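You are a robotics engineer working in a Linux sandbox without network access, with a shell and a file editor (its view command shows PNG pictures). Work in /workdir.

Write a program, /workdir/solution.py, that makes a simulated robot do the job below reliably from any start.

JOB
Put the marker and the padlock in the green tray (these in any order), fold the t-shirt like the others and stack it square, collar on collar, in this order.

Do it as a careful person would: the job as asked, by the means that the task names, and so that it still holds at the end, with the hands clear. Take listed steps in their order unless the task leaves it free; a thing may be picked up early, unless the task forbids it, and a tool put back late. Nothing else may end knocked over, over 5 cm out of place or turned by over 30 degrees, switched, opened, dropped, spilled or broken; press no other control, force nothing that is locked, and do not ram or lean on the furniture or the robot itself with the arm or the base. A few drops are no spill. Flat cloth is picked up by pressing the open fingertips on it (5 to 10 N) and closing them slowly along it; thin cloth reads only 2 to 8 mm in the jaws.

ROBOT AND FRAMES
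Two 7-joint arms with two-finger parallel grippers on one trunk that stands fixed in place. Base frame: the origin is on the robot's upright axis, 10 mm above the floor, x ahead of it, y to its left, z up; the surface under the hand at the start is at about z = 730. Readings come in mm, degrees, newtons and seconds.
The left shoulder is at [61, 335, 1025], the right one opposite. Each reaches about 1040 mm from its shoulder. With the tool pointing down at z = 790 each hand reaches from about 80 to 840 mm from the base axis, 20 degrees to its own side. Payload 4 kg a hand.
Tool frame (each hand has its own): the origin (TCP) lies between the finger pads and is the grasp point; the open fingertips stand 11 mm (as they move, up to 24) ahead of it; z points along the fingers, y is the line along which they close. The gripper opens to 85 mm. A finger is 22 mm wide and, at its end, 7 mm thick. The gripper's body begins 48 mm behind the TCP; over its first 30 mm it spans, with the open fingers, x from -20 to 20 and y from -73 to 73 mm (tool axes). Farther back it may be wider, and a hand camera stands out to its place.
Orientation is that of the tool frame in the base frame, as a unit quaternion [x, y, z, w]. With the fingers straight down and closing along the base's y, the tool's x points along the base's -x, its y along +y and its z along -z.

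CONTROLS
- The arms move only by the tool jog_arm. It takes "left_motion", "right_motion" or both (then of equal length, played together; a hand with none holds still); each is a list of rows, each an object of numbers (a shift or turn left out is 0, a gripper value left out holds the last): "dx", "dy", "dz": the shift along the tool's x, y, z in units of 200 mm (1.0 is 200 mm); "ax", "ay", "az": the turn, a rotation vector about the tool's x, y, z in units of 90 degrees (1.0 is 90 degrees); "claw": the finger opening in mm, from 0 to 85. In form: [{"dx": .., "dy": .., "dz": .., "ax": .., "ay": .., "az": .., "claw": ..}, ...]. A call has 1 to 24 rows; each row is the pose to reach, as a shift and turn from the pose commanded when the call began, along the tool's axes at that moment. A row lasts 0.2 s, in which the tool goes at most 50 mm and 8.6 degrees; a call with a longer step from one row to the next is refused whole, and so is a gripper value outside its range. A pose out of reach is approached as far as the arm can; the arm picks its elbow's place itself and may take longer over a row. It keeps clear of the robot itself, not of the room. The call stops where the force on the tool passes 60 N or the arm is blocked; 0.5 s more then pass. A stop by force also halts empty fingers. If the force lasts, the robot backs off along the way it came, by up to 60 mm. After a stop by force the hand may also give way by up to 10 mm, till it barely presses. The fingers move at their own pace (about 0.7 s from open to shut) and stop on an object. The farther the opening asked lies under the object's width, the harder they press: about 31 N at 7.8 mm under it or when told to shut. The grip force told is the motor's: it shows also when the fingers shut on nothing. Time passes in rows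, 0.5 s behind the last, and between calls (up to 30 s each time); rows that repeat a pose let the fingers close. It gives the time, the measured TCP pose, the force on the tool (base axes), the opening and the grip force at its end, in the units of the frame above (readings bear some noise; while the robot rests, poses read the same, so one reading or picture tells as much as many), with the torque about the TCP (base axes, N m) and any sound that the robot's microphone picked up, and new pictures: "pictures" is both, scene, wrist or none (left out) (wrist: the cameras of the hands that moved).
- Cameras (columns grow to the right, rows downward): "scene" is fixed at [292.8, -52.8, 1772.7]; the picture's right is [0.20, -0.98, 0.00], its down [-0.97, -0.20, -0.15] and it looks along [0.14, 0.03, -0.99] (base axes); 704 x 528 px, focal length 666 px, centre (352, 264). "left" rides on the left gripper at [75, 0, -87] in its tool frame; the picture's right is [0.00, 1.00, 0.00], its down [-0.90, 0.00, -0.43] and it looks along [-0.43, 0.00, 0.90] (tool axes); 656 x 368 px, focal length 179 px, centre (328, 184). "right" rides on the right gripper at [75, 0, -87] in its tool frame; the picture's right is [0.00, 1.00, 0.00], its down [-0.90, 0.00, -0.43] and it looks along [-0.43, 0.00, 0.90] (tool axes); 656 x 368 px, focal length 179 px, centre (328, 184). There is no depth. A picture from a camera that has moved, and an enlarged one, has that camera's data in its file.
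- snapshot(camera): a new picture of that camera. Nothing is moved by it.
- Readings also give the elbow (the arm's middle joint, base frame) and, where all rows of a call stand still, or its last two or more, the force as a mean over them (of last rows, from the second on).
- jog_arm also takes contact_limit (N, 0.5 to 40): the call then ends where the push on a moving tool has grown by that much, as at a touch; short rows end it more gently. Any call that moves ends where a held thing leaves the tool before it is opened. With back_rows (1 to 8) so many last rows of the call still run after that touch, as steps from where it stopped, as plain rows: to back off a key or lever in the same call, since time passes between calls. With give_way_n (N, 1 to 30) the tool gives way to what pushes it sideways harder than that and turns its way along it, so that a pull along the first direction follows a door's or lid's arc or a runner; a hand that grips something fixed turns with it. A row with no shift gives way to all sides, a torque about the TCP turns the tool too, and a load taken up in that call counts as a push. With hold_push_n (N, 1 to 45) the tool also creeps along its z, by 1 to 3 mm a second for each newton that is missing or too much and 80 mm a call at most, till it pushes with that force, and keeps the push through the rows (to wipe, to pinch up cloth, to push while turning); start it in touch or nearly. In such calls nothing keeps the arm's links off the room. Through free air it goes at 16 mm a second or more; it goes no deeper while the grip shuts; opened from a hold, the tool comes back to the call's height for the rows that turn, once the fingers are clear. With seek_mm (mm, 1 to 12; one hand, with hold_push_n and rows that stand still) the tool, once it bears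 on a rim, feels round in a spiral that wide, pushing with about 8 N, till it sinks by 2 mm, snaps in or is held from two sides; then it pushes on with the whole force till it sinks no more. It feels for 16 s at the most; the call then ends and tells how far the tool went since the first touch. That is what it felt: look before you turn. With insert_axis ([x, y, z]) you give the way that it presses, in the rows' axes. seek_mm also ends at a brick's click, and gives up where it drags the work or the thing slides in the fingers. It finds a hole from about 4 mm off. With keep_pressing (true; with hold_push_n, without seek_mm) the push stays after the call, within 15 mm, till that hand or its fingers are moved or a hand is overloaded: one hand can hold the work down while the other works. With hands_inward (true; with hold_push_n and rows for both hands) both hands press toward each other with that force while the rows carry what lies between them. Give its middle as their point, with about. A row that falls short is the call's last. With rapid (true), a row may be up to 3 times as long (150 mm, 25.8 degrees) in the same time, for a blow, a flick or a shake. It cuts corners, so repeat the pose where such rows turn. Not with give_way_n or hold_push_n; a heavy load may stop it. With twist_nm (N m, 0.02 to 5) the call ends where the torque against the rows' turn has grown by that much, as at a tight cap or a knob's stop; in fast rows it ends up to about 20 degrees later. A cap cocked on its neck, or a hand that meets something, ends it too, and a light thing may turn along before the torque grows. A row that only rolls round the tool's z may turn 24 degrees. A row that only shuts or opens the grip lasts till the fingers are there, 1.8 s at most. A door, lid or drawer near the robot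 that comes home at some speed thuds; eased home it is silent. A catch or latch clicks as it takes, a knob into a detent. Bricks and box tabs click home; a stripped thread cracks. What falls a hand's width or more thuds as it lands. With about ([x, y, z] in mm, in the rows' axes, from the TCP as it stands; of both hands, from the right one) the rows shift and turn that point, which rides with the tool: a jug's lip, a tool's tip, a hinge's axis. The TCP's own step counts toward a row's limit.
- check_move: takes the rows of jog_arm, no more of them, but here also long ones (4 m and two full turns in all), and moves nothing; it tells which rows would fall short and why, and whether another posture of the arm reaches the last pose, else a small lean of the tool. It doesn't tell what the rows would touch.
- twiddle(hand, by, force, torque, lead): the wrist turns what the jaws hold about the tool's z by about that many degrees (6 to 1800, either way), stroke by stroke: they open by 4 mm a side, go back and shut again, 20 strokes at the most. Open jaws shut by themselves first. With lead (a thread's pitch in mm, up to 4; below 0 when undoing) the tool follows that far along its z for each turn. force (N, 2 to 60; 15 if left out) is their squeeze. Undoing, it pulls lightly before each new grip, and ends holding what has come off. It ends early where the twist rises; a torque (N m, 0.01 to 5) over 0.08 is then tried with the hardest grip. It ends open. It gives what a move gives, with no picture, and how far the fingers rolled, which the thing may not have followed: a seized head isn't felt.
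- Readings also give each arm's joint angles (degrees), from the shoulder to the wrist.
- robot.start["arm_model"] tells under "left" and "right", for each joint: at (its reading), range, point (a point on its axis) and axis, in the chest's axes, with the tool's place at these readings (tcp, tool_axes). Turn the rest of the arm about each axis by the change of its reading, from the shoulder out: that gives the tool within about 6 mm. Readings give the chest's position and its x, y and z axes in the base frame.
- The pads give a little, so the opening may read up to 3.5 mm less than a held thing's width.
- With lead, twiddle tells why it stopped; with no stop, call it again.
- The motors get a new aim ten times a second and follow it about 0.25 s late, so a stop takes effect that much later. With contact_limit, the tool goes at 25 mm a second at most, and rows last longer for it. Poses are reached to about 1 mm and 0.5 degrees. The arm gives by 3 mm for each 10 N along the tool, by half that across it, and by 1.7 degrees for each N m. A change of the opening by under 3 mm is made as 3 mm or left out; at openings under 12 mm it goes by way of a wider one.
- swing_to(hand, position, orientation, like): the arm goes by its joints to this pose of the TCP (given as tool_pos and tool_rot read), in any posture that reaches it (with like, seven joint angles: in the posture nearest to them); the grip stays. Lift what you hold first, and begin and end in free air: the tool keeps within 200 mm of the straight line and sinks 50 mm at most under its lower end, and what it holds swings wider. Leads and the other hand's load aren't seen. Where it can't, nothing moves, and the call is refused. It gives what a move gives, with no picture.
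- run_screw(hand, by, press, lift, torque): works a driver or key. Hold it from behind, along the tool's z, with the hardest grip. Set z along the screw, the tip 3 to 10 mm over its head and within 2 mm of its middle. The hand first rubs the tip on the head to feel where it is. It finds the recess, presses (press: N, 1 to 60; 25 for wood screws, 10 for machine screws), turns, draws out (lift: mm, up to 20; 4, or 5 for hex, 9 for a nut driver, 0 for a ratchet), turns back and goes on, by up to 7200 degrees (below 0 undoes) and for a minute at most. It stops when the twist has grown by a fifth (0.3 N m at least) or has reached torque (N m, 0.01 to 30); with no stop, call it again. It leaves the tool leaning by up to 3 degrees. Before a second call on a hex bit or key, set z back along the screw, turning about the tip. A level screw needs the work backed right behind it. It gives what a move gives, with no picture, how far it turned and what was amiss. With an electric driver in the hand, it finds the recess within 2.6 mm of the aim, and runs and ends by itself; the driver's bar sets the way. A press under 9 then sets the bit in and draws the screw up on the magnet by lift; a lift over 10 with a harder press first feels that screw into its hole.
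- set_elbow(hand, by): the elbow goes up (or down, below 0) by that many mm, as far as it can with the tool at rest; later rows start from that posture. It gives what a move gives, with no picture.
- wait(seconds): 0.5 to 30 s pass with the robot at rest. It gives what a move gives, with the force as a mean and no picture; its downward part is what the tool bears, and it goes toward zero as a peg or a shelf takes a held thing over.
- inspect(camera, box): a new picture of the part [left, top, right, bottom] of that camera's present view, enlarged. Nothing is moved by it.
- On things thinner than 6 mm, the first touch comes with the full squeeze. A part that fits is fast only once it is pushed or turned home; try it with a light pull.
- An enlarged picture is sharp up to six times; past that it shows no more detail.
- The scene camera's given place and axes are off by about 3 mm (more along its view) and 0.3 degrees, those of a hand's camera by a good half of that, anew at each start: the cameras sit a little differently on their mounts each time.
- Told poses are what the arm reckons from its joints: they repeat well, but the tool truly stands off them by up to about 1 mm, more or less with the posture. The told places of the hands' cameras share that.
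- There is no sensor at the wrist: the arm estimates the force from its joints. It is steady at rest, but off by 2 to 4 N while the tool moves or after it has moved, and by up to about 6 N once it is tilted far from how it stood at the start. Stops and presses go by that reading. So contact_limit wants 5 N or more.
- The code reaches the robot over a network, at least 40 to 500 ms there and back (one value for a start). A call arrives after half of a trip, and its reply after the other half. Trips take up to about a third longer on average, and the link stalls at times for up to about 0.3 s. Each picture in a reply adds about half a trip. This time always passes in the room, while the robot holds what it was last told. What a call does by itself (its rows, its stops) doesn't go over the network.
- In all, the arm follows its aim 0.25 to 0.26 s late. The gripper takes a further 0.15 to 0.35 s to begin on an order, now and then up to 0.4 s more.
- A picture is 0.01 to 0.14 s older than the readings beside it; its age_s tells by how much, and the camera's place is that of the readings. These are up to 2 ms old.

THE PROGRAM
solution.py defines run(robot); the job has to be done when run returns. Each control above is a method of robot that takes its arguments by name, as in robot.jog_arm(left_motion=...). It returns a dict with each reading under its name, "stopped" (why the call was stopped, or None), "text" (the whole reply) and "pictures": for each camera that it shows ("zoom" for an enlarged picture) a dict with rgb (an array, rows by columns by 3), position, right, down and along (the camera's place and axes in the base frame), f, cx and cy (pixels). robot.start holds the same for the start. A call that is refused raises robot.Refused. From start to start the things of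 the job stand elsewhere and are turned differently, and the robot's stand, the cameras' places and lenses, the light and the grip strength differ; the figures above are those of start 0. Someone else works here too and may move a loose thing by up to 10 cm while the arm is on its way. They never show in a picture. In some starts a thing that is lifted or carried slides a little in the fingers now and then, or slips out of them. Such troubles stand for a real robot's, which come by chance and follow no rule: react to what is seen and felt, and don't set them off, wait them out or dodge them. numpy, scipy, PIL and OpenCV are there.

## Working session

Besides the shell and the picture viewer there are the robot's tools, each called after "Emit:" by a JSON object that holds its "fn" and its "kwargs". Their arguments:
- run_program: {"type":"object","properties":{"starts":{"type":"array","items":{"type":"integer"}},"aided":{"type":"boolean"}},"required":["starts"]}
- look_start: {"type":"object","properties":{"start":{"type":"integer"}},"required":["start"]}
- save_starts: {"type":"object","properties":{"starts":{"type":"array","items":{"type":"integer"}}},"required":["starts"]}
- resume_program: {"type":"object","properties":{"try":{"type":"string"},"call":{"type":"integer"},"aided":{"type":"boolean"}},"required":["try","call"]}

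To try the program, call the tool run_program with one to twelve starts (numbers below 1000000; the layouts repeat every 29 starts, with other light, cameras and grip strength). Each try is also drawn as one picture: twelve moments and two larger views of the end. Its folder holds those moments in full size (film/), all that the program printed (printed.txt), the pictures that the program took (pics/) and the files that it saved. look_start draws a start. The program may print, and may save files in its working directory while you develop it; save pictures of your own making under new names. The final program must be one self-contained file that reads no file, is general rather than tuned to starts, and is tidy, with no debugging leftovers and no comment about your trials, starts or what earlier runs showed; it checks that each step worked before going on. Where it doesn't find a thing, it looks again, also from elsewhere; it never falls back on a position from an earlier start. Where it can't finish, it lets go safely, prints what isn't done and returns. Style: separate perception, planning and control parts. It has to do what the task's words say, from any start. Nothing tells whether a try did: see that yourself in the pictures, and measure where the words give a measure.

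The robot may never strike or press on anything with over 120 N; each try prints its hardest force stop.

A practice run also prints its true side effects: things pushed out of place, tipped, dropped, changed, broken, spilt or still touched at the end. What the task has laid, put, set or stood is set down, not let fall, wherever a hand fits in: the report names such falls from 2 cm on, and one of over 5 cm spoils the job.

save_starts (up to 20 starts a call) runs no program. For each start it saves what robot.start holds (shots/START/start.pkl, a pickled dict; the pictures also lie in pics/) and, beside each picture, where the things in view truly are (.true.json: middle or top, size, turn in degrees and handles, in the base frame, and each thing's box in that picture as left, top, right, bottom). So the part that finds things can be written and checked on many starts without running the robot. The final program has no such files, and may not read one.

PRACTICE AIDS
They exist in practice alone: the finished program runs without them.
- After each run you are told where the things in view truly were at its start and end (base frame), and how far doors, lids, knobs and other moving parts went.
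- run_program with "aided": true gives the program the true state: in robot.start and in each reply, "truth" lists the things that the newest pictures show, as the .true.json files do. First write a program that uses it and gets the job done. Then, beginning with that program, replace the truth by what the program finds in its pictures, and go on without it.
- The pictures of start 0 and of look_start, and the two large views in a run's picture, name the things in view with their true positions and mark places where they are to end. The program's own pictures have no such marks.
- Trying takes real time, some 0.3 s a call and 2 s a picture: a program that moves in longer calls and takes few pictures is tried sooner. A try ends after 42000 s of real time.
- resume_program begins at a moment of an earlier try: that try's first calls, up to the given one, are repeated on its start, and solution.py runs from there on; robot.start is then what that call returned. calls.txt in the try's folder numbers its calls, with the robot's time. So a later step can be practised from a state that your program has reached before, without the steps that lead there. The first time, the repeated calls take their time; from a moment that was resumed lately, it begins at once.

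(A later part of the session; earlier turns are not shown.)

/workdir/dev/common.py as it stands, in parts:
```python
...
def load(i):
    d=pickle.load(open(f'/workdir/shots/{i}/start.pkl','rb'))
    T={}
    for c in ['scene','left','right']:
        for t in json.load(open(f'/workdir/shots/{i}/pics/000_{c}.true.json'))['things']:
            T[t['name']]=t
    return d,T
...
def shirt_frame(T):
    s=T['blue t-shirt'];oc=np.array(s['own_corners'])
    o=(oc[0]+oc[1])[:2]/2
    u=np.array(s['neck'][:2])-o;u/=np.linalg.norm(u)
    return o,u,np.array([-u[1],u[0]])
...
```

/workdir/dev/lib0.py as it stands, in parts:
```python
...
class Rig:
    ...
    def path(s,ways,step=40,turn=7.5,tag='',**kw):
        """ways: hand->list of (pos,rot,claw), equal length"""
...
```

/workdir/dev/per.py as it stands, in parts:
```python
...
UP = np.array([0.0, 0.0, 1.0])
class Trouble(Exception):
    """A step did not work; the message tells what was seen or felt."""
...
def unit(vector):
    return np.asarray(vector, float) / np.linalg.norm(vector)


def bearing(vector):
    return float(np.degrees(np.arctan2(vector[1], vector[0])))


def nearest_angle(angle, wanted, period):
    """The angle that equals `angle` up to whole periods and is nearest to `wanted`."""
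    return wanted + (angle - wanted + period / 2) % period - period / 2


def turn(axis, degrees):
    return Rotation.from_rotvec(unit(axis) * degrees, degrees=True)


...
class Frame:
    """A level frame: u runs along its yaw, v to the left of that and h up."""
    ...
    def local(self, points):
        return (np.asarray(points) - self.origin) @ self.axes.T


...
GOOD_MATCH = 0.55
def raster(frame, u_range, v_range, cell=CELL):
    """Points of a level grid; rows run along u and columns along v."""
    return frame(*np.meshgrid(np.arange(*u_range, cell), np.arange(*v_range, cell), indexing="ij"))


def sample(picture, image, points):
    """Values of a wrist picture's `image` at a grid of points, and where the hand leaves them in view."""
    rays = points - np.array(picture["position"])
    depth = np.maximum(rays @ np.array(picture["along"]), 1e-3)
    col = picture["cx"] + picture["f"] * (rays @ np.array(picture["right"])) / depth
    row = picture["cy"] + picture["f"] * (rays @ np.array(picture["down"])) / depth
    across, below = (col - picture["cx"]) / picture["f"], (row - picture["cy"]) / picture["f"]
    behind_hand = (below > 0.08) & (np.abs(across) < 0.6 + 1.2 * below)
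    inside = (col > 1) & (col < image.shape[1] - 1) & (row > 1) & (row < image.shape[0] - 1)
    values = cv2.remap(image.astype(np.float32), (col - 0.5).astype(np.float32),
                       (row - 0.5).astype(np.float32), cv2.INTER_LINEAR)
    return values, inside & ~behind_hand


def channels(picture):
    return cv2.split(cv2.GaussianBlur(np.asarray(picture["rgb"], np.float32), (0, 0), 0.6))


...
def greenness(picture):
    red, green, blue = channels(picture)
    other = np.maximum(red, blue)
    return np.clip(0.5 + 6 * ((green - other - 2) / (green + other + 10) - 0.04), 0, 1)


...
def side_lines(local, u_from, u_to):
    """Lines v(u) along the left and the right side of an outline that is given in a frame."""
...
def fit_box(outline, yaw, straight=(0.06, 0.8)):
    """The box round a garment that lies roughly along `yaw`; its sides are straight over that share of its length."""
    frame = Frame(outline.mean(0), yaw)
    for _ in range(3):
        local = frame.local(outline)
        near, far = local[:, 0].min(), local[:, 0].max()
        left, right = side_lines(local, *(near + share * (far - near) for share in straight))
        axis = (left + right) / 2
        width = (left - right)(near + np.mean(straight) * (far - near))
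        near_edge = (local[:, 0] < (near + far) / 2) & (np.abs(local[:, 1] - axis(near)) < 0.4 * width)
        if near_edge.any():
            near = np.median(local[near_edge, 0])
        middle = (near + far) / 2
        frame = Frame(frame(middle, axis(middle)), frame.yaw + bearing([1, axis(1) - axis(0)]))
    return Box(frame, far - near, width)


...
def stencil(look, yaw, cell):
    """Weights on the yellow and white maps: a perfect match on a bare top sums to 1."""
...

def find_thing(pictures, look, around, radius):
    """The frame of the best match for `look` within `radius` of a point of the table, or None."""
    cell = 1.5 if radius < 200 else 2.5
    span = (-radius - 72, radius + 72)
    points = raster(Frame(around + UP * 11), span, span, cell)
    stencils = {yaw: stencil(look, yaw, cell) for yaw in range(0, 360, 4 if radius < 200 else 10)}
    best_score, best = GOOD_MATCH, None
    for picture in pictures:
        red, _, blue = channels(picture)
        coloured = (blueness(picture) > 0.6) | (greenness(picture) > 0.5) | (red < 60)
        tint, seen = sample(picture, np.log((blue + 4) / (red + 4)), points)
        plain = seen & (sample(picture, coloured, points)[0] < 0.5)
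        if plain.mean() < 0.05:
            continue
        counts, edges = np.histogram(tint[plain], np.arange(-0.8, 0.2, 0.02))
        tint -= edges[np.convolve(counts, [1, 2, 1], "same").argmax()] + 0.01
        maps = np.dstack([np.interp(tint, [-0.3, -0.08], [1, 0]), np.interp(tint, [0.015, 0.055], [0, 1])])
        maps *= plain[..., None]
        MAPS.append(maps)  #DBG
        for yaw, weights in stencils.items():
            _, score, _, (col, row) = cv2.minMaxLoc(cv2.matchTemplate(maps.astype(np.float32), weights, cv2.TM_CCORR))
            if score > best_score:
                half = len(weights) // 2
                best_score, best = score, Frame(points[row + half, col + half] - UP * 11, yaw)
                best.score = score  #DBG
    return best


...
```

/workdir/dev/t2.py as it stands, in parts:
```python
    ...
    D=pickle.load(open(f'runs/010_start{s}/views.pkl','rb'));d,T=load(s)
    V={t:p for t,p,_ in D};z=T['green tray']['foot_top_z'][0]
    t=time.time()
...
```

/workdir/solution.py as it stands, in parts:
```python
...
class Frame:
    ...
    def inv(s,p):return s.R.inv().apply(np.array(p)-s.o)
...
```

View /workdir/out/o.png

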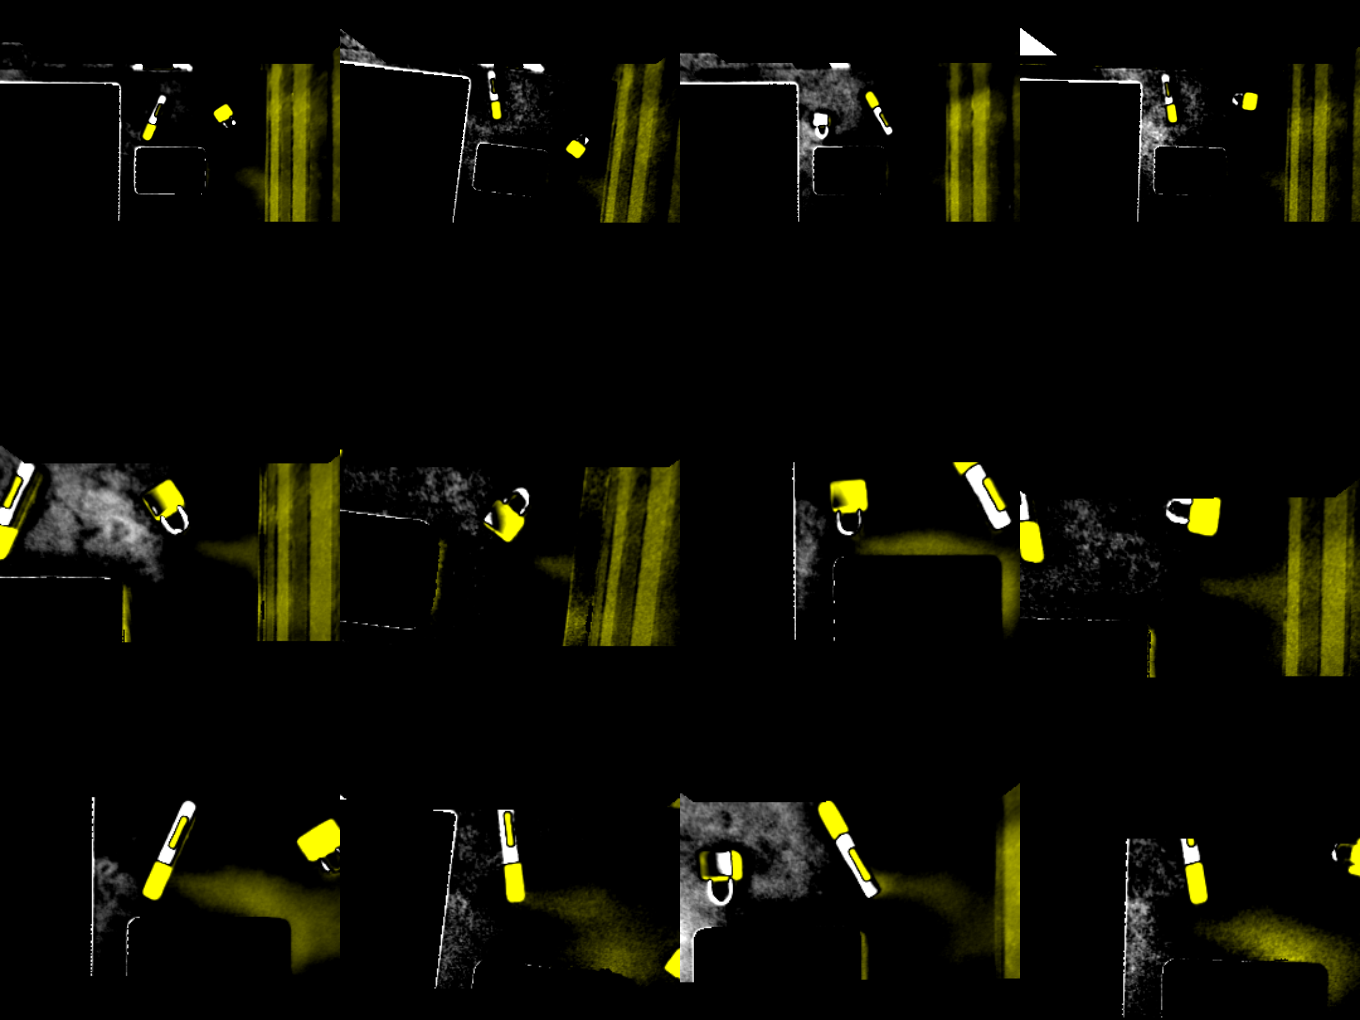

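```bash
cd /workdir; python - <<'E'
p='dev/src/20_perception.py';s=open(p).read()
a=s.index('def find_thing');
s=s[:a]+'''def standing_out(values, plain, cell):
    """How far logarithmic values differ from those of the bare top around them."""
    values = np.where(plain, values - np.median(values[plain]), 0)
    levels = np.clip(128 + 250 * values, 0, 255).astype(np.uint8)
    return plain * (values - (cv2.medianBlur(levels, int(45 / cell) * 2 + 1) - 128.0) / 250)


def yellow_and_white(picture, points, cell):
    """Maps of what is yellower, and of what is whiter or brighter, than the table."""
    red, green, blue = channels(picture)
    tint, seen = sample(picture, np.log((blue + 4) / (red + 4)), points)
    coloured = (blue > 1.25 * red) | (greenness(picture) > 0.5) | (red < 60)
    plain = seen & (sample(picture, coloured, points)[0] < 0.5)
    if not plain.any():
        return np.zeros((*plain.shape, 2), np.float32)
    tint = standing_out(tint, plain, cell)
    shine = standing_out(sample(picture, np.log(green + 4), points)[0], plain, cell)
    yellow = np.interp(tint, [-0.3, -0.08], [1, 0])
    white = np.maximum(np.interp(tint, [0.015, 0.055], [0, 1]), np.interp(shine, [0.07, 0.15], [0, 1]) - yellow)
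    return np.dstack([yellow, white]).astype(np.float32)


def find_thing(pictures, look, around, radius):
    """The frame of the best match for `look` within `radius` of a point of the table, or None."""
    cell, yaw_step = (1.5, 4) if radius < 200 else (2.5, 8)
    span = (-radius - 72, radius + 72)
    points = raster(Frame(around + UP * 11), span, span, cell)
    stencils = {yaw: stencil(look, yaw, cell) for yaw in range(0, 360, yaw_step)}
    best_score, best = GOOD_MATCH, None
    for picture in pictures:
        maps = yellow_and_white(picture, points, cell)
        for yaw, weights in stencils.items():
            _, score, _, (col, row) = cv2.minMaxLoc(cv2.matchTemplate(maps, weights, cv2.TM_CCORR))
            if score > best_score:
                half = len(weights) // 2
                best_score, best = score, Frame(points[row + half, col + half] - UP * 11, yaw)
                best.score = score  #DBG
    return best


'''
s=s.replace("    behind_hand = (below > 0.08) & (np.abs(across) < 0.6 + 1.2 * below)\n","""    between_fingers = (np.abs(across) < picture["opening"] / 250 - 0.04) & (below < 0.5)
    behind_hand = (below > 0.08) & (np.abs(across) < 0.6 + 1.2 * below) & ~between_fingers
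""")
s=s.replace("""        near_edge = (local[:, 0] < (near + far) / 2) & (np.abs(local[:, 1] - axis(near)) < 0.4 * width)
        if near_edge.any():
            near = np.median(local[near_edge, 0])
""","""        near = side_lines(local[:, 1::-1], axis(near) - 0.4 * width, axis(near) + 0.4 * width)[1](axis(near))
""")
open(p,'w').write(s)
E
cat dev/src/[012]*.py > dev/per.py; sed -i "s/V={t:p for/V={t:dict(p,opening=85) for/" dev/t2.py; cat >> dev/t2.py <<'E'
    f=find_thing([V['marker0']],padlock_look,np.r_[T['marker']['centre'][:2],zt],45);g=find_thing([V['padlock0']],marker_look,np.r_[T['padlock']['centre'][:2],zt],50)
    f2=find_thing([V['things']],padlock_look,np.r_[T['marker']['centre'][:2],zt],45);g2=find_thing([V['things']],padlock_look,ty.frame(-520,0),200)
    print('    false %.2f %.2f %.2f'%(f.score,g.score if g else 0,f2.score),g2 and g2.score)
E
python dev/t2.py | grep -v "tray\|shirt"
```

```text
   pile 356 273 [(array([-0.7,  0.7, -5.5]), -0.3), (array([ 16.4,   6.3, -25.5]), -2.3)] 35.5
    | padlock | [-1.3  0.8] 1 s0.73 t0.5 | [0.1 1.1] 1 s0.74 t0.3
    | marker | [-1.6 -0.2] -1 s0.63 t0.5 | [ 1.1 -0.1] -1 s0.75 t0.3
    false 0.40 0.00 0.43 0.4916793406009674
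   pile 358 273 [(array([-1.3,  0. , -3.5]), -1.4), (array([ 15.6,   3.5, -24.5]), -3.4)] 33.5
    | padlock | [-0.5  1.6] -1 s0.75 t0.5 | [0.5 1. ] 3 s0.76 t0.3
    | marker | [ 0.9 -0.8] 2 s0.76 t0.5 | [-1.3 -0.5] -2 s0.75 t0.3
    false 0.39 0.24 0.43 0.47354352474212646
   pile 354 275 [(array([-2.5,  1.6, -8.5]), 0.1), (array([ 15. ,   5.8, -28.5]), -1.9)] 37.5
    | padlock | [ 0.1 -3.5] -2 s0.78 t0.5 | [ 1.3 -1.8] -2 s0.79 t0.3
    | marker | [-1.   2.9] -1 s0.68 t0.5 | [-0.2  1.1] -1 s0.73 t0.3
    false 0.39 0.45 0.43 0.4860974848270416
   pile 354 273 [(array([-0.6,  0. , -5.5]), -0.5), (array([ 17. ,   4.8, -26.5]), -2.5)] 35.5
    | padlock | [-1.8  0.1] -2 s0.72 t0.5 | [-1.1 -0.1] -6 s0.71 t0.3
    | marker | [1.6 1.7] -1 s0.65 t0.5 | [ 0.9 -0.6] -1 s0.75 t0.3
    false 0.38 0.21 0.42 0.46527546644210815
   pile 360 270 [(array([ 1.3,  1.5, -5.5]), -0.7), (array([ 17. ,   9.2, -25.5]), -2.7)] 34.5
    | padlock | [4.9 2.3] -4 s0.66 t0.5 | [2.5 1. ] 4 s0.74 t0.3
    | marker | [-3.8 -0.8] 1 s0.72 t0.5 | [-3.4 -1. ] 1 s0.74 t0.3
    false 0.39 0.00 0.41 0.48624205589294434
   pile 360 273 [(array([-1.3,  1.5, -5.5]), 0.2), (array([ 15.9,   6.7, -26.5]), -2.8)] 35.5
    | padlock | [-0.7  0.1] 1 s0.73 t0.5 | [ 0.5 -0.5] 1 s0.78 t0.3
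    | marker | [2.2 2.4] -3 s0.70 t0.5 | [2.1 1.7] 1 s0.79 t0.3
    false 0.39 0.24 0.42 0.4597858488559723
   pile 356 274 [(array([-0.7, -1.5, -3.5]), 0.3), (array([ 16. ,   2.3, -23.5]), -2.7)] 32.5
    | padlock | [ 0.1 -2.2] -1 s0.75 t0.5 | [-0.1 -2.2] 3 s0.78 t0.3
    | marker | [-0.2 -0.8] -5 s0.66 t0.6 | [-0.1 -2.2] -1 s0.79 t0.3
    false 0.40 0.25 0.42 0.4631199240684509
   pile 352 270 [(array([ 0.8, -1.1, -7.5]), -0.4), (array([ 17.8,   3.8, -27.5]), -3.4)] 36.5
    | padlock | [ 2.1 -2.3] 4 s0.71 t0.6 | [ 2.3 -1.6] 0 s0.81 t0.4
    | marker | [ 0.  -1.5] 2 s0.60 t0.6 | [ 0.9 -0.6] 2 s0.73 t0.3
    false 0.38 0.24 0.42 0.476930171251297
```

```bash
cd /workdir; cat > dev/t4.py <<'E'
import sys;sys.path.insert(0,'dev')
from common import *
from per import *
SH={'left':np.array([60,330,1025.]),'right':np.array([60,-330,1025.])}
def lean(h,p):
    d=p-SH[h]
    for a in range(90):
        z=np.r_[unit(d[:2])*np.sin(np.radians(a)),-np.cos(np.radians(a))]
        if np.linalg.norm(d-333.5*z)<712:break
    return '%4.0f/%2d/%3.0f'%(np.linalg.norm(d),a,bearing(d))
L=[]
for s in range(29):
    d,T=load(s);o,u,v=shirt_frame(T);z=T['green tray']['foot_top_z'][0];F=Frame([*o,z],bearing(u))
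    L.append((o[1],f"{s:2d} {o[0]:4.0f} {o[1]:5.0f} {F.yaw:5.1f} z{z:.0f} cuff {lean('right',F(522,343))} sh {lean('right',F(640,130))} top {lean('right',F(640,300,285))} pileNL {lean('left',F(10,-350,50))} pileFL {lean('left',F(380,-350,400))} tray {F.local(T['green tray']['centre'])[:2].round()} {nearest_angle(T['green tray']['yaw']+90-F.yaw,0,180):.0f}"))
for _,l in sorted(L):print(l)
print(d['arm_model']['left']['range'])
E
python dev/t4.py
```

```text
 2  352  -320   5.9 z734 cuff  922/30/ 28 sh  982/43/ 13 top  972/58/ 23 pileNL 1080/89/-71 pileFL 1196/89/-54 tray [233. 390.] 0
 3  303  -312  -6.9 z741 cuff  901/26/ 20 sh  941/34/  4 top  945/53/ 15 pileNL 1039/69/-78 pileFL 1191/89/-61 tray [233. 390.] -0
 0  316  -288  -0.6 z730 cuff  918/29/ 26 sh  959/38/ 10 top  960/55/ 20 pileNL 1032/63/-75 pileFL 1164/89/-57 tray [233. 390.] -0
 1  276  -278  -2.9 z733 cuff  889/23/ 26 sh  923/30/ 10 top  928/49/ 20 pileNL 1010/55/-78 pileFL 1140/89/-59 tray [232. 390.] -0
25  356  -256  -5.4 z748 cuff  965/40/ 23 sh  996/48/  9 top 1011/69/ 18 pileNL 1001/53/-74 pileFL 1170/89/-57 tray [232. 390.] 0
 4  300  -244  -2.4 z745 cuff  920/30/ 28 sh  947/36/ 12 top  961/56/ 22 pileNL  981/47/-76 pileFL 1124/89/-57 tray [232. 391.] 0
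22  292  -240  -4.3 z741 cuff  916/29/ 27 sh  940/34/ 11 top  955/55/ 21 pileNL  974/45/-77 pileFL 1119/89/-58 tray [232. 390.] 0
26  301  -232   3.9 z734 cuff  926/30/ 33 sh  957/37/ 17 top  966/57/ 27 pileNL  981/46/-73 pileFL 1100/89/-54 tray [232. 390.] 0
11  294  -226  -0.2 z731 cuff  926/30/ 30 sh  951/36/ 15 top  963/56/ 25 pileNL  970/43/-75 pileFL 1100/89/-56 tray [232. 390.] 0
19  287  -215   4.0 z736 cuff  923/30/ 34 sh  949/36/ 19 top  961/56/ 28 pileNL  961/42/-74 pileFL 1078/89/-54 tray [232. 390.] 0
12  325  -208   3.9 z732 cuff  957/37/ 33 sh  986/45/ 18 top  998/64/ 28 pileNL  967/43/-71 pileFL 1096/89/-52 tray [232. 390.] 0
 8  334  -204  -6.9 z740 cuff  969/40/ 26 sh  984/44/ 11 top 1007/67/ 20 pileNL  945/38/-75 pileFL 1115/89/-57 tray [232. 390.] -0
18  308  -200  -5.4 z735 cuff  950/36/ 28 sh  964/39/ 13 top  985/61/ 22 pileNL  939/37/-76 pileFL 1096/89/-57 tray [232. 390.] 0
15  264  -194   0.1 z732 cuff  917/29/ 33 sh  932/32/ 18 top  949/53/ 27 pileNL  933/35/-76 pileFL 1056/89/-56 tray [232. 390.] -0
 9  234  -185  -1.3 z737 cuff  897/25/ 34 sh  905/26/ 18 top  927/49/ 28 pileNL  915/32/-78 pileFL 1036/86/-58 tray [232. 390.] 0
16  318  -183   6.7 z738 cuff  962/39/ 37 sh  989/46/ 22 top 1004/67/ 31 pileNL  944/38/-70 pileFL 1066/89/-50 tray [232. 391.] 0
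 6  322  -178   4.6 z741 cuff  968/40/ 35 sh  991/46/ 20 top 1009/68/ 30 pileNL  937/36/-71 pileFL 1069/89/-51 tray [232. 391.] 0
 5  284  -178   0.4 z734 cuff  941/34/ 34 sh  954/37/ 18 top  975/59/ 28 pileNL  921/33/-75 pileFL 1054/89/-55 tray [233. 390.] -0
28  312  -176  -2.9 z748 cuff  961/39/ 31 sh  973/42/ 16 top 1000/66/ 25 pileNL  918/33/-74 pileFL 1076/89/-55 tray [232. 390.] -0
13  271  -150  -4.3 z732 cuff  945/34/ 33 sh  945/34/ 17 top  973/58/ 26 pileNL  886/26/-77 pileFL 1032/83/-57 tray [232. 390.] 0
21  227  -150  -1.3 z732 cuff  912/28/ 36 sh  910/27/ 20 top  937/51/ 30 pileNL  881/25/-79 pileFL 1003/72/-57 tray [233. 390.] 0
17  258  -125  -0.5 z749 cuff  945/36/ 37 sh  942/35/ 21 top  977/60/ 31 pileNL  861/22/-76 pileFL  999/72/-55 tray [232. 390.] -0
14  238  -124  -0.4 z747 cuff  932/33/ 38 sh  927/32/ 22 top  962/56/ 31 pileNL  856/21/-77 pileFL  987/69/-55 tray [233. 390.] 0
23  312  -123   3.7 z744 cuff  991/47/ 38 sh 1000/49/ 23 top 1029/76/ 32 pileNL  881/26/-70 pileFL 1023/80/-50 tray [233. 390.] 0
27  248  -110  -3.3 z745 cuff  944/35/ 36 sh  933/33/ 21 top  972/59/ 30 pileNL  842/19/-77 pileFL  986/69/-56 tray [232. 391.] 0
24  296  -110  -5.2 z730 cuff  985/44/ 33 sh  977/42/ 18 top 1011/68/ 27 pileNL  854/20/-75 pileFL 1014/76/-55 tray [232. 390.] 0
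20  240  -102  -2.3 z731 cuff  949/35/ 38 sh  936/33/ 22 top  971/58/ 31 pileNL  838/17/-77 pileFL  972/65/-56 tray [232. 390.] 0
 7  324  -102   3.8 z741 cuff 1014/53/ 38 sh 1020/56/ 24 top 1051/89/ 33 pileNL  868/23/-69 pileFL 1015/77/-49 tray [233. 389.] 0
10  314   -96   1.3 z732 cuff 1010/52/ 37 sh 1011/52/ 23 top 1042/83/ 32 pileNL  857/20/-71 pileFL 1006/73/-50 tray [231. 390.] -0
[[-175.0, 175.0], [-126.0, 126.0], [-175.0, 175.0], [2.0, 145.0], [-175.0, 175.0], [-117.0, 117.0], [-175.0, 175.0]]
```

```bash
cd /workdir/dev/src
cat > 30_planning.py <<'E'
# ---------------------------------------------------------------------------------------
# Planning
# ---------------------------------------------------------------------------------------

# `tip` is where the fingertips are when shut; an opening of None keeps the grip as it is.
Pose = namedtuple("Pose", "tip rotation opening", defaults=[None])

SHOULDERS = {"left": np.array([60.0, 330.0, 1025.0]), "right": np.array([60.0, -330.0, 1025.0])}
TIP_AHEAD = 24.0
WRIST_TO_TIP = 333.5
WRIST_SPAN = (258.0, 715.0)
FINGER_WIDTH = 22.0
WIDE_OPEN = 85.0


def tool(heading, lean=0.0):
    """Fingers down and closing across `heading`; they lean toward it, and the camera is on that side."""
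    return Rotation.from_euler("ZYZ", [heading, 180 - lean, 180], degrees=True)


def reachable(hand, tip, rotation, opening=None):
    """The pose at `tip` whose tool is tilted from `rotation` just as far as the arm's reach asks."""
    ray = tip - SHOULDERS[hand]
    fingers, distance = rotation.apply(UP), np.linalg.norm(ray)
    angle = np.degrees(np.arccos(fingers @ ray / distance))
    cosines = (distance ** 2 + WRIST_TO_TIP ** 2 - np.square(WRIST_SPAN)) / (2 * distance * WRIST_TO_TIP)
    allowed = np.clip(angle, *np.degrees(np.arccos(np.clip(cosines, -1, 1))))
    return Pose(tip, turn(np.cross(fingers, ray), angle - allowed) * rotation, opening)


def shifted(pose, shift, opening=None):
    return Pose(pose.tip + shift, pose.rotation, opening)


E
cat > 40_control.py <<'E'
# ---------------------------------------------------------------------------------------
# Control
# ---------------------------------------------------------------------------------------

class Arms:
    """The robot's two arms, moved by poses in the base frame."""

    MOST_ROWS = 24
    ROW_TURN = 8.0

    def __init__(self, robot):
        self.robot = robot
        self.readings = dict(robot.start)

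    def call(self, control, **arguments):
        try:
            reply = getattr(self.robot, control)(**arguments)
        except self.robot.Refused as refusal:
            raise Trouble(f"{control} was refused ({refusal})") from refusal
        self.readings.update(reply)
        trace(self, control, arguments, reply)  #DBG
        return reply

    def pose(self, hand):
        rotation = Rotation.from_quat(self.readings[f"{hand}_tool_rot"])
        return Pose(np.array(self.readings[f"{hand}_tool_pos"]) + rotation.apply(UP * TIP_AHEAD), rotation)

    def poses(self):
        return {hand: self.pose(hand) for hand in HANDS}

    def opening(self, hand):
        return self.readings[f"{hand}_gripper_width"]

    def look(self, hand):
        return dict(self.call("snapshot", camera=hand)["pictures"][hand], opening=self.opening(hand))

    def row(self, hand, pose):
        now = self.pose(hand)
        shift = pose.tip - now.tip + now.rotation.apply(UP * TIP_AHEAD) - pose.rotation.apply(UP * TIP_AHEAD)
        twist = (now.rotation.inv() * pose.rotation).as_rotvec(degrees=True)
        numbers = [*now.rotation.inv().apply(shift) / 200, *twist / 90]
        row = dict(zip(("dx", "dy", "dz", "ax", "ay", "az"), map(float, numbers)))
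        return row if pose.opening is None else dict(row, claw=float(pose.opening))

    def play(self, rows, **options):
        """One call with one row for each pose. Returns why it was stopped, or None."""
        motions = {f"{hand}_motion": [self.row(hand, pose) for pose in poses] for hand, poses in rows.items()}
        return self.call("jog_arm", **motions, **options)["stopped"]

    def rows_along(self, ways, pace):
        """Cuts ways with equal numbers of poses into rows of at most `pace` mm, in step with each other."""
        rows = {hand: [] for hand in ways}
        last = {hand: self.pose(hand) for hand in ways}
        for goals in zip(*ways.values()):
            legs = [(goal.tip - last[hand].tip, (last[hand].rotation.inv() * goal.rotation).as_rotvec())
                    for hand, goal in zip(ways, goals)]
            count = 1 + int(max(max(np.linalg.norm(shift) / pace, np.degrees(np.linalg.norm(twist)) / self.ROW_TURN)
                                for shift, twist in legs))
            for hand, goal, (shift, twist) in zip(ways, goals, legs):
                rows[hand] += [Pose(last[hand].tip + shift * share,
                                    last[hand].rotation * Rotation.from_rotvec(twist * share), goal.opening)
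                               for share in np.arange(1, count + 1) / count]
                last[hand] = goal
        return rows

    def move(self, ways, pace=45.0, **options):
        """Takes the hands through their poses and makes sure that they got there."""
        rows = self.rows_along(ways, pace)
        for first in range(0, len(next(iter(rows.values()))), self.MOST_ROWS):
            part = {hand: poses[first:first + self.MOST_ROWS] for hand, poses in rows.items()}
            stopped = self.play(part, **options)
            if stopped:
                raise Trouble(f"a move was stopped ({stopped})")
            for hand, poses in part.items():
                short = np.linalg.norm(self.pose(hand).tip - poses[-1].tip)
                if short > 12:
                    raise Trouble(f"the {hand} hand fell {short:.0f} mm short of its aim")

    def swing(self, hand, pose):
        """Goes to the pose by the joints, into a posture with the elbow up and the wrist in mid range."""
        outward = bearing(pose.tip - SHOULDERS[hand]) * (-1 if hand == "left" else 1)
        self.call("swing_to", hand=hand, like=[outward, 30, 0, 85, 0, 60, 0],
                  position=(pose.tip - pose.rotation.apply(UP * TIP_AHEAD)).tolist(),
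                  orientation=pose.rotation.as_quat().tolist())


E
cat > 05_debug.py <<'E'
import time, pickle, sys
np.set_printoptions(precision=0, suppress=True, linewidth=200)
T0 = time.time(); LOG = open("log.txt", "w"); NC = [0]
def log(*a):
    print(*a, file=LOG, flush=True)
def say(*a):
    print(*a); log(*a)
def trace(s, control, arguments, reply):
    NC[0] += 1; r = s.readings
    f = sys._getframe(2); names = []
    while f and f.f_code.co_name != "run": names.append(f.f_code.co_name); f = f.f_back
    n = len(arguments.get("left_motion", arguments.get("right_motion", [])))
    log(NC[0], "<".join(x for x in names if x != "play")[:40], n or "", "t=%.1f" % r["time"], "wall %.0f" % (time.time() - T0), reply.get("stopped") or "",
        *([] if control == "snapshot" else [f"{h[0]}{s.pose(h).tip} F{np.array(r[h+'_contact_force'])} w{s.opening(h)} q{np.array(r[h+'_joint angles'])}" for h in HANDS if h + "_motion" in arguments or arguments.get("hand") == h]))
    for l in reply["text"].split("\n"):
        if l and not l.startswith(("time", "left", "right", "chest", "truth", "picture")): log("    !", l[:200])
def truths(s, word):
    return [t for t in s.readings.get("truth") or [] if word in t["name"]]


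E
cd /workdir; cat > dev/e7.py <<'E'
def run(robot):
    a=Arms(robot)
    a.swing('right',Pose(np.array([400,-330,1090.]),tool(0,0)))
    a.swing('left',Pose(np.array([400,200,1090.]),tool(0,0)))
    a.move({'right':[Pose(np.array([500,-650,1090.]),tool(0,0))]});a.look('right')
    def show():
        t=truths(a,'folded');say([(x['centre'],x['yaw'],x['tilt']) for x in t]);return t
    t=show();P=Frame([*t[0]['centre'][:2],t[1]['centre'][2]-10],t[0]['yaw']+90)
    for side,start,end in((-1,-170,-118),(1,205,148)):
        r=tool(P.yaw-90)
        def at(v,h):return reachable('right',P(8,v,h-6),r,64)
        a.move({'right':[at(start,120),at(start,13)]})
        for k in (.6,.8,1):
            a.play(a.rows_along({'right':[at(start+(end-start)*k,13)]},5),contact_limit=20,pictures='wrist')
        a.move({'right':[at(end+side*15,13),at(end+side*15,120),at(0,300)]});a.look('right');show()
E
cat dev/src/[0-4]*.py dev/e7.py > solution.py
```

```text
(no output)
```

Emit:
{"fn": "run_program", "kwargs": {"starts": [2,1], "aided": true}}

```text
start 2: the program ran to its end; ended at 43 s after 16 calls; force stops 0; side effects: none; picture: runs/011_start2/film.png
truly, at the start (base frame, mm): marker middle [364.0, -14.0, 743.0], turned 15.0 degrees; finds top [543.0, 91.0, 738.0], turned -84.0 degrees; padlock middle [404.0, 234.0, 742.0], turned 116.0 degrees; blue t-shirt middle [717.0, -283.0, 736.0], its own corners (two of the hem, then the upper outer ends) [[377.0, -568.0, 736.0], [326.0, -73.0, 736.0], [861.0, 96.0, 735.0], [935.0, -625.0, 735.0]], the middle of its top edge [1028.0, -251.0, 735.0], 100% lying open; green tray middle [543.0, 91.0, 749.0], turned -84.0 degrees
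truly, at the end (base frame, mm): marker middle [364.0, -14.0, 743.0], turned 15.0 degrees; finds top [543.0, 91.0, 738.0], turned -84.0 degrees; padlock middle [404.0, 234.0, 742.0], turned 116.0 degrees; blue t-shirt middle [717.0, -283.0, 736.0], its own corners (two of the hem, then the upper outer ends) [[377.0, -568.0, 736.0], [326.0, -73.0, 736.0], [861.0, 96.0, 735.0], [935.0, -625.0, 735.0]], the middle of its top edge [1028.0, -251.0, 735.0], 100% lying open; folded blue t-shirt middle [567.0, -741.0, 763.0], turned -84.0 degrees; folded blue t-shirt middle [584.0, -738.0, 743.0], turned -85.0 degrees; green tray middle [543.0, 91.0, 749.0], turned -84.0 degrees
[([565.0, -737.0, 763.0], -84.0, 0), ([582.0, -731.0, 743.0], -86.0, 0)]
[([563.0, -702.0, 763.0], -84.0, 0), ([580.0, -705.0, 743.0], -86.0, 0)]
[([567.0, -741.0, 763.0], -84.0, 0), ([584.0, -738.0, 743.0], -85.0, 0)]

start 1: the program ran to its end; ended at 43 s after 16 calls; force stops 0; side effects: none; picture: runs/011_start1/film.png
truly, at the start (base frame, mm): marker middle [473.0, 297.0, 743.0], turned -158.0 degrees; finds top [528.0, 100.0, 737.0], turned -93.0 degrees; padlock middle [325.0, 147.0, 741.0], turned -35.0 degrees; blue t-shirt middle [643.0, -297.0, 736.0], its own corners (two of the hem, then the upper outer ends) [[264.0, -526.0, 735.0], [289.0, -30.0, 735.0], [843.0, 56.0, 735.0], [807.0, -667.0, 735.0]], the middle of its top edge [956.0, -312.0, 735.0], 100% lying open; green tray middle [528.0, 100.0, 748.0], turned -93.0 degrees
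truly, at the end (base frame, mm): marker middle [473.0, 297.0, 743.0], turned -158.0 degrees; finds top [528.0, 100.0, 737.0], turned -93.0 degrees; padlock middle [325.0, 147.0, 741.0], turned -35.0 degrees; blue t-shirt middle [643.0, -297.0, 736.0], its own corners (two of the hem, then the upper outer ends) [[264.0, -526.0, 735.0], [289.0, -30.0, 735.0], [843.0, 56.0, 735.0], [807.0, -667.0, 735.0]], the middle of its top edge [956.0, -312.0, 735.0], 100% lying open; folded blue t-shirt middle [417.0, -719.0, 763.0], turned -93.0 degrees; folded blue t-shirt middle [434.0, -719.0, 742.0], turned -95.0 degrees; green tray middle [528.0, 100.0, 748.0], turned -93.0 degrees
[([416.0, -715.0, 763.0], -93.0, 0), ([433.0, -712.0, 742.0], -95.0, 0)]
[([419.0, -682.0, 763.0], -93.0, 0), ([435.0, -686.0, 742.0], -95.0, 0)]
[([417.0, -719.0, 763.0], -93.0, 0), ([434.0, -719.0, 742.0], -95.0, 0)]
```

```bash
cd /workdir; cat runs/011_start2/log.txt
```

```text
1 swing  t=7.9 wall 5  r[ 400. -330. 1090.] F[-1.  2.  0.] w85.1 q[-15.   4. -16.  90.   1.  86.  -1.]
2 swing  t=16.9 wall 11  l[ 400.  200. 1090.] F[ 0. -2.  3.] w85.1 q[ 16.   7.  -5.  86.   1.  87. -21.]
3 move 8 t=19.9 wall 12  r[ 500. -649. 1092.] F[-2.  1. -0.] w85.1 q[-37.  34.  -2.  47.   1.  99.  36.]
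4 look  t=19.9 wall 13 
    ! taken
[([565.0, -737.0, 763.0], -84.0, 0), ([582.0, -731.0, 743.0], -86.0, 0)]
5 move 14 t=24.1 wall 16  r[ 589. -909.  739.] F[0. 2. 1.] w64.3 q[-45.  75.  14.  28. -14.  66. -33.]
6  7 t=26.0 wall 19  r[ 588. -874.  741.] F[-0. -1.  2.] w64.3 q[-43.  75.  14.  27. -14.  71. -34.]
7  3 t=27.2 wall 21  r[ 586. -865.  742.] F[-1. -2.  2.] w64.3 q[-43.  74.  14.  29. -14.  72. -35.]
8  3 t=28.4 wall 24  r[ 585. -855.  742.] F[-1. -1.  4.] w64.3 q[-42.  74.  13.  28. -14.  74. -35.]
9 move 9 t=31.2 wall 26  r[ 575. -735. 1024.] F[ 0.  1. -0.] w64.0 q[-35.  51.  14.  26. -11. 100. -42.]
10 look  t=31.2 wall 26 
    ! taken
[([563.0, -702.0, 763.0], -84.0, 0), ([580.0, -705.0, 743.0], -86.0, 0)]
11 move 10 t=34.7 wall 29  r[ 552. -532.  740.] F[0. 2. 0.] w64.3 q[-16.  49.  10.  88. -11.  44. -52.]
12  7 t=36.6 wall 31  r[ 555. -566.  741.] F[-1.  6.  4.] w64.3 q[-20.  50.  10.  84. -11.  46. -50.]
13  3 t=37.9 wall 33  r[ 557. -578.  741.] F[-1.  4.  5.] w64.3 q[-20.  51.  11.  83. -11.  47. -50.]
14  3 t=39.1 wall 36  r[ 558. -588.  741.] F[0. 6. 4.] w64.6 q[-22.  52.  10.  81. -11.  49. -48.]
15 move 10 t=42.7 wall 38  r[ 570. -738. 1023.] F[-1.  1. -0.] w64.3 q[-36.  50.  14.  28. -11.  98. -42.]
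16 look  t=42.7 wall 39 
    ! taken
[([567.0, -741.0, 763.0], -84.0, 0), ([584.0, -738.0, 743.0], -85.0, 0)]
```

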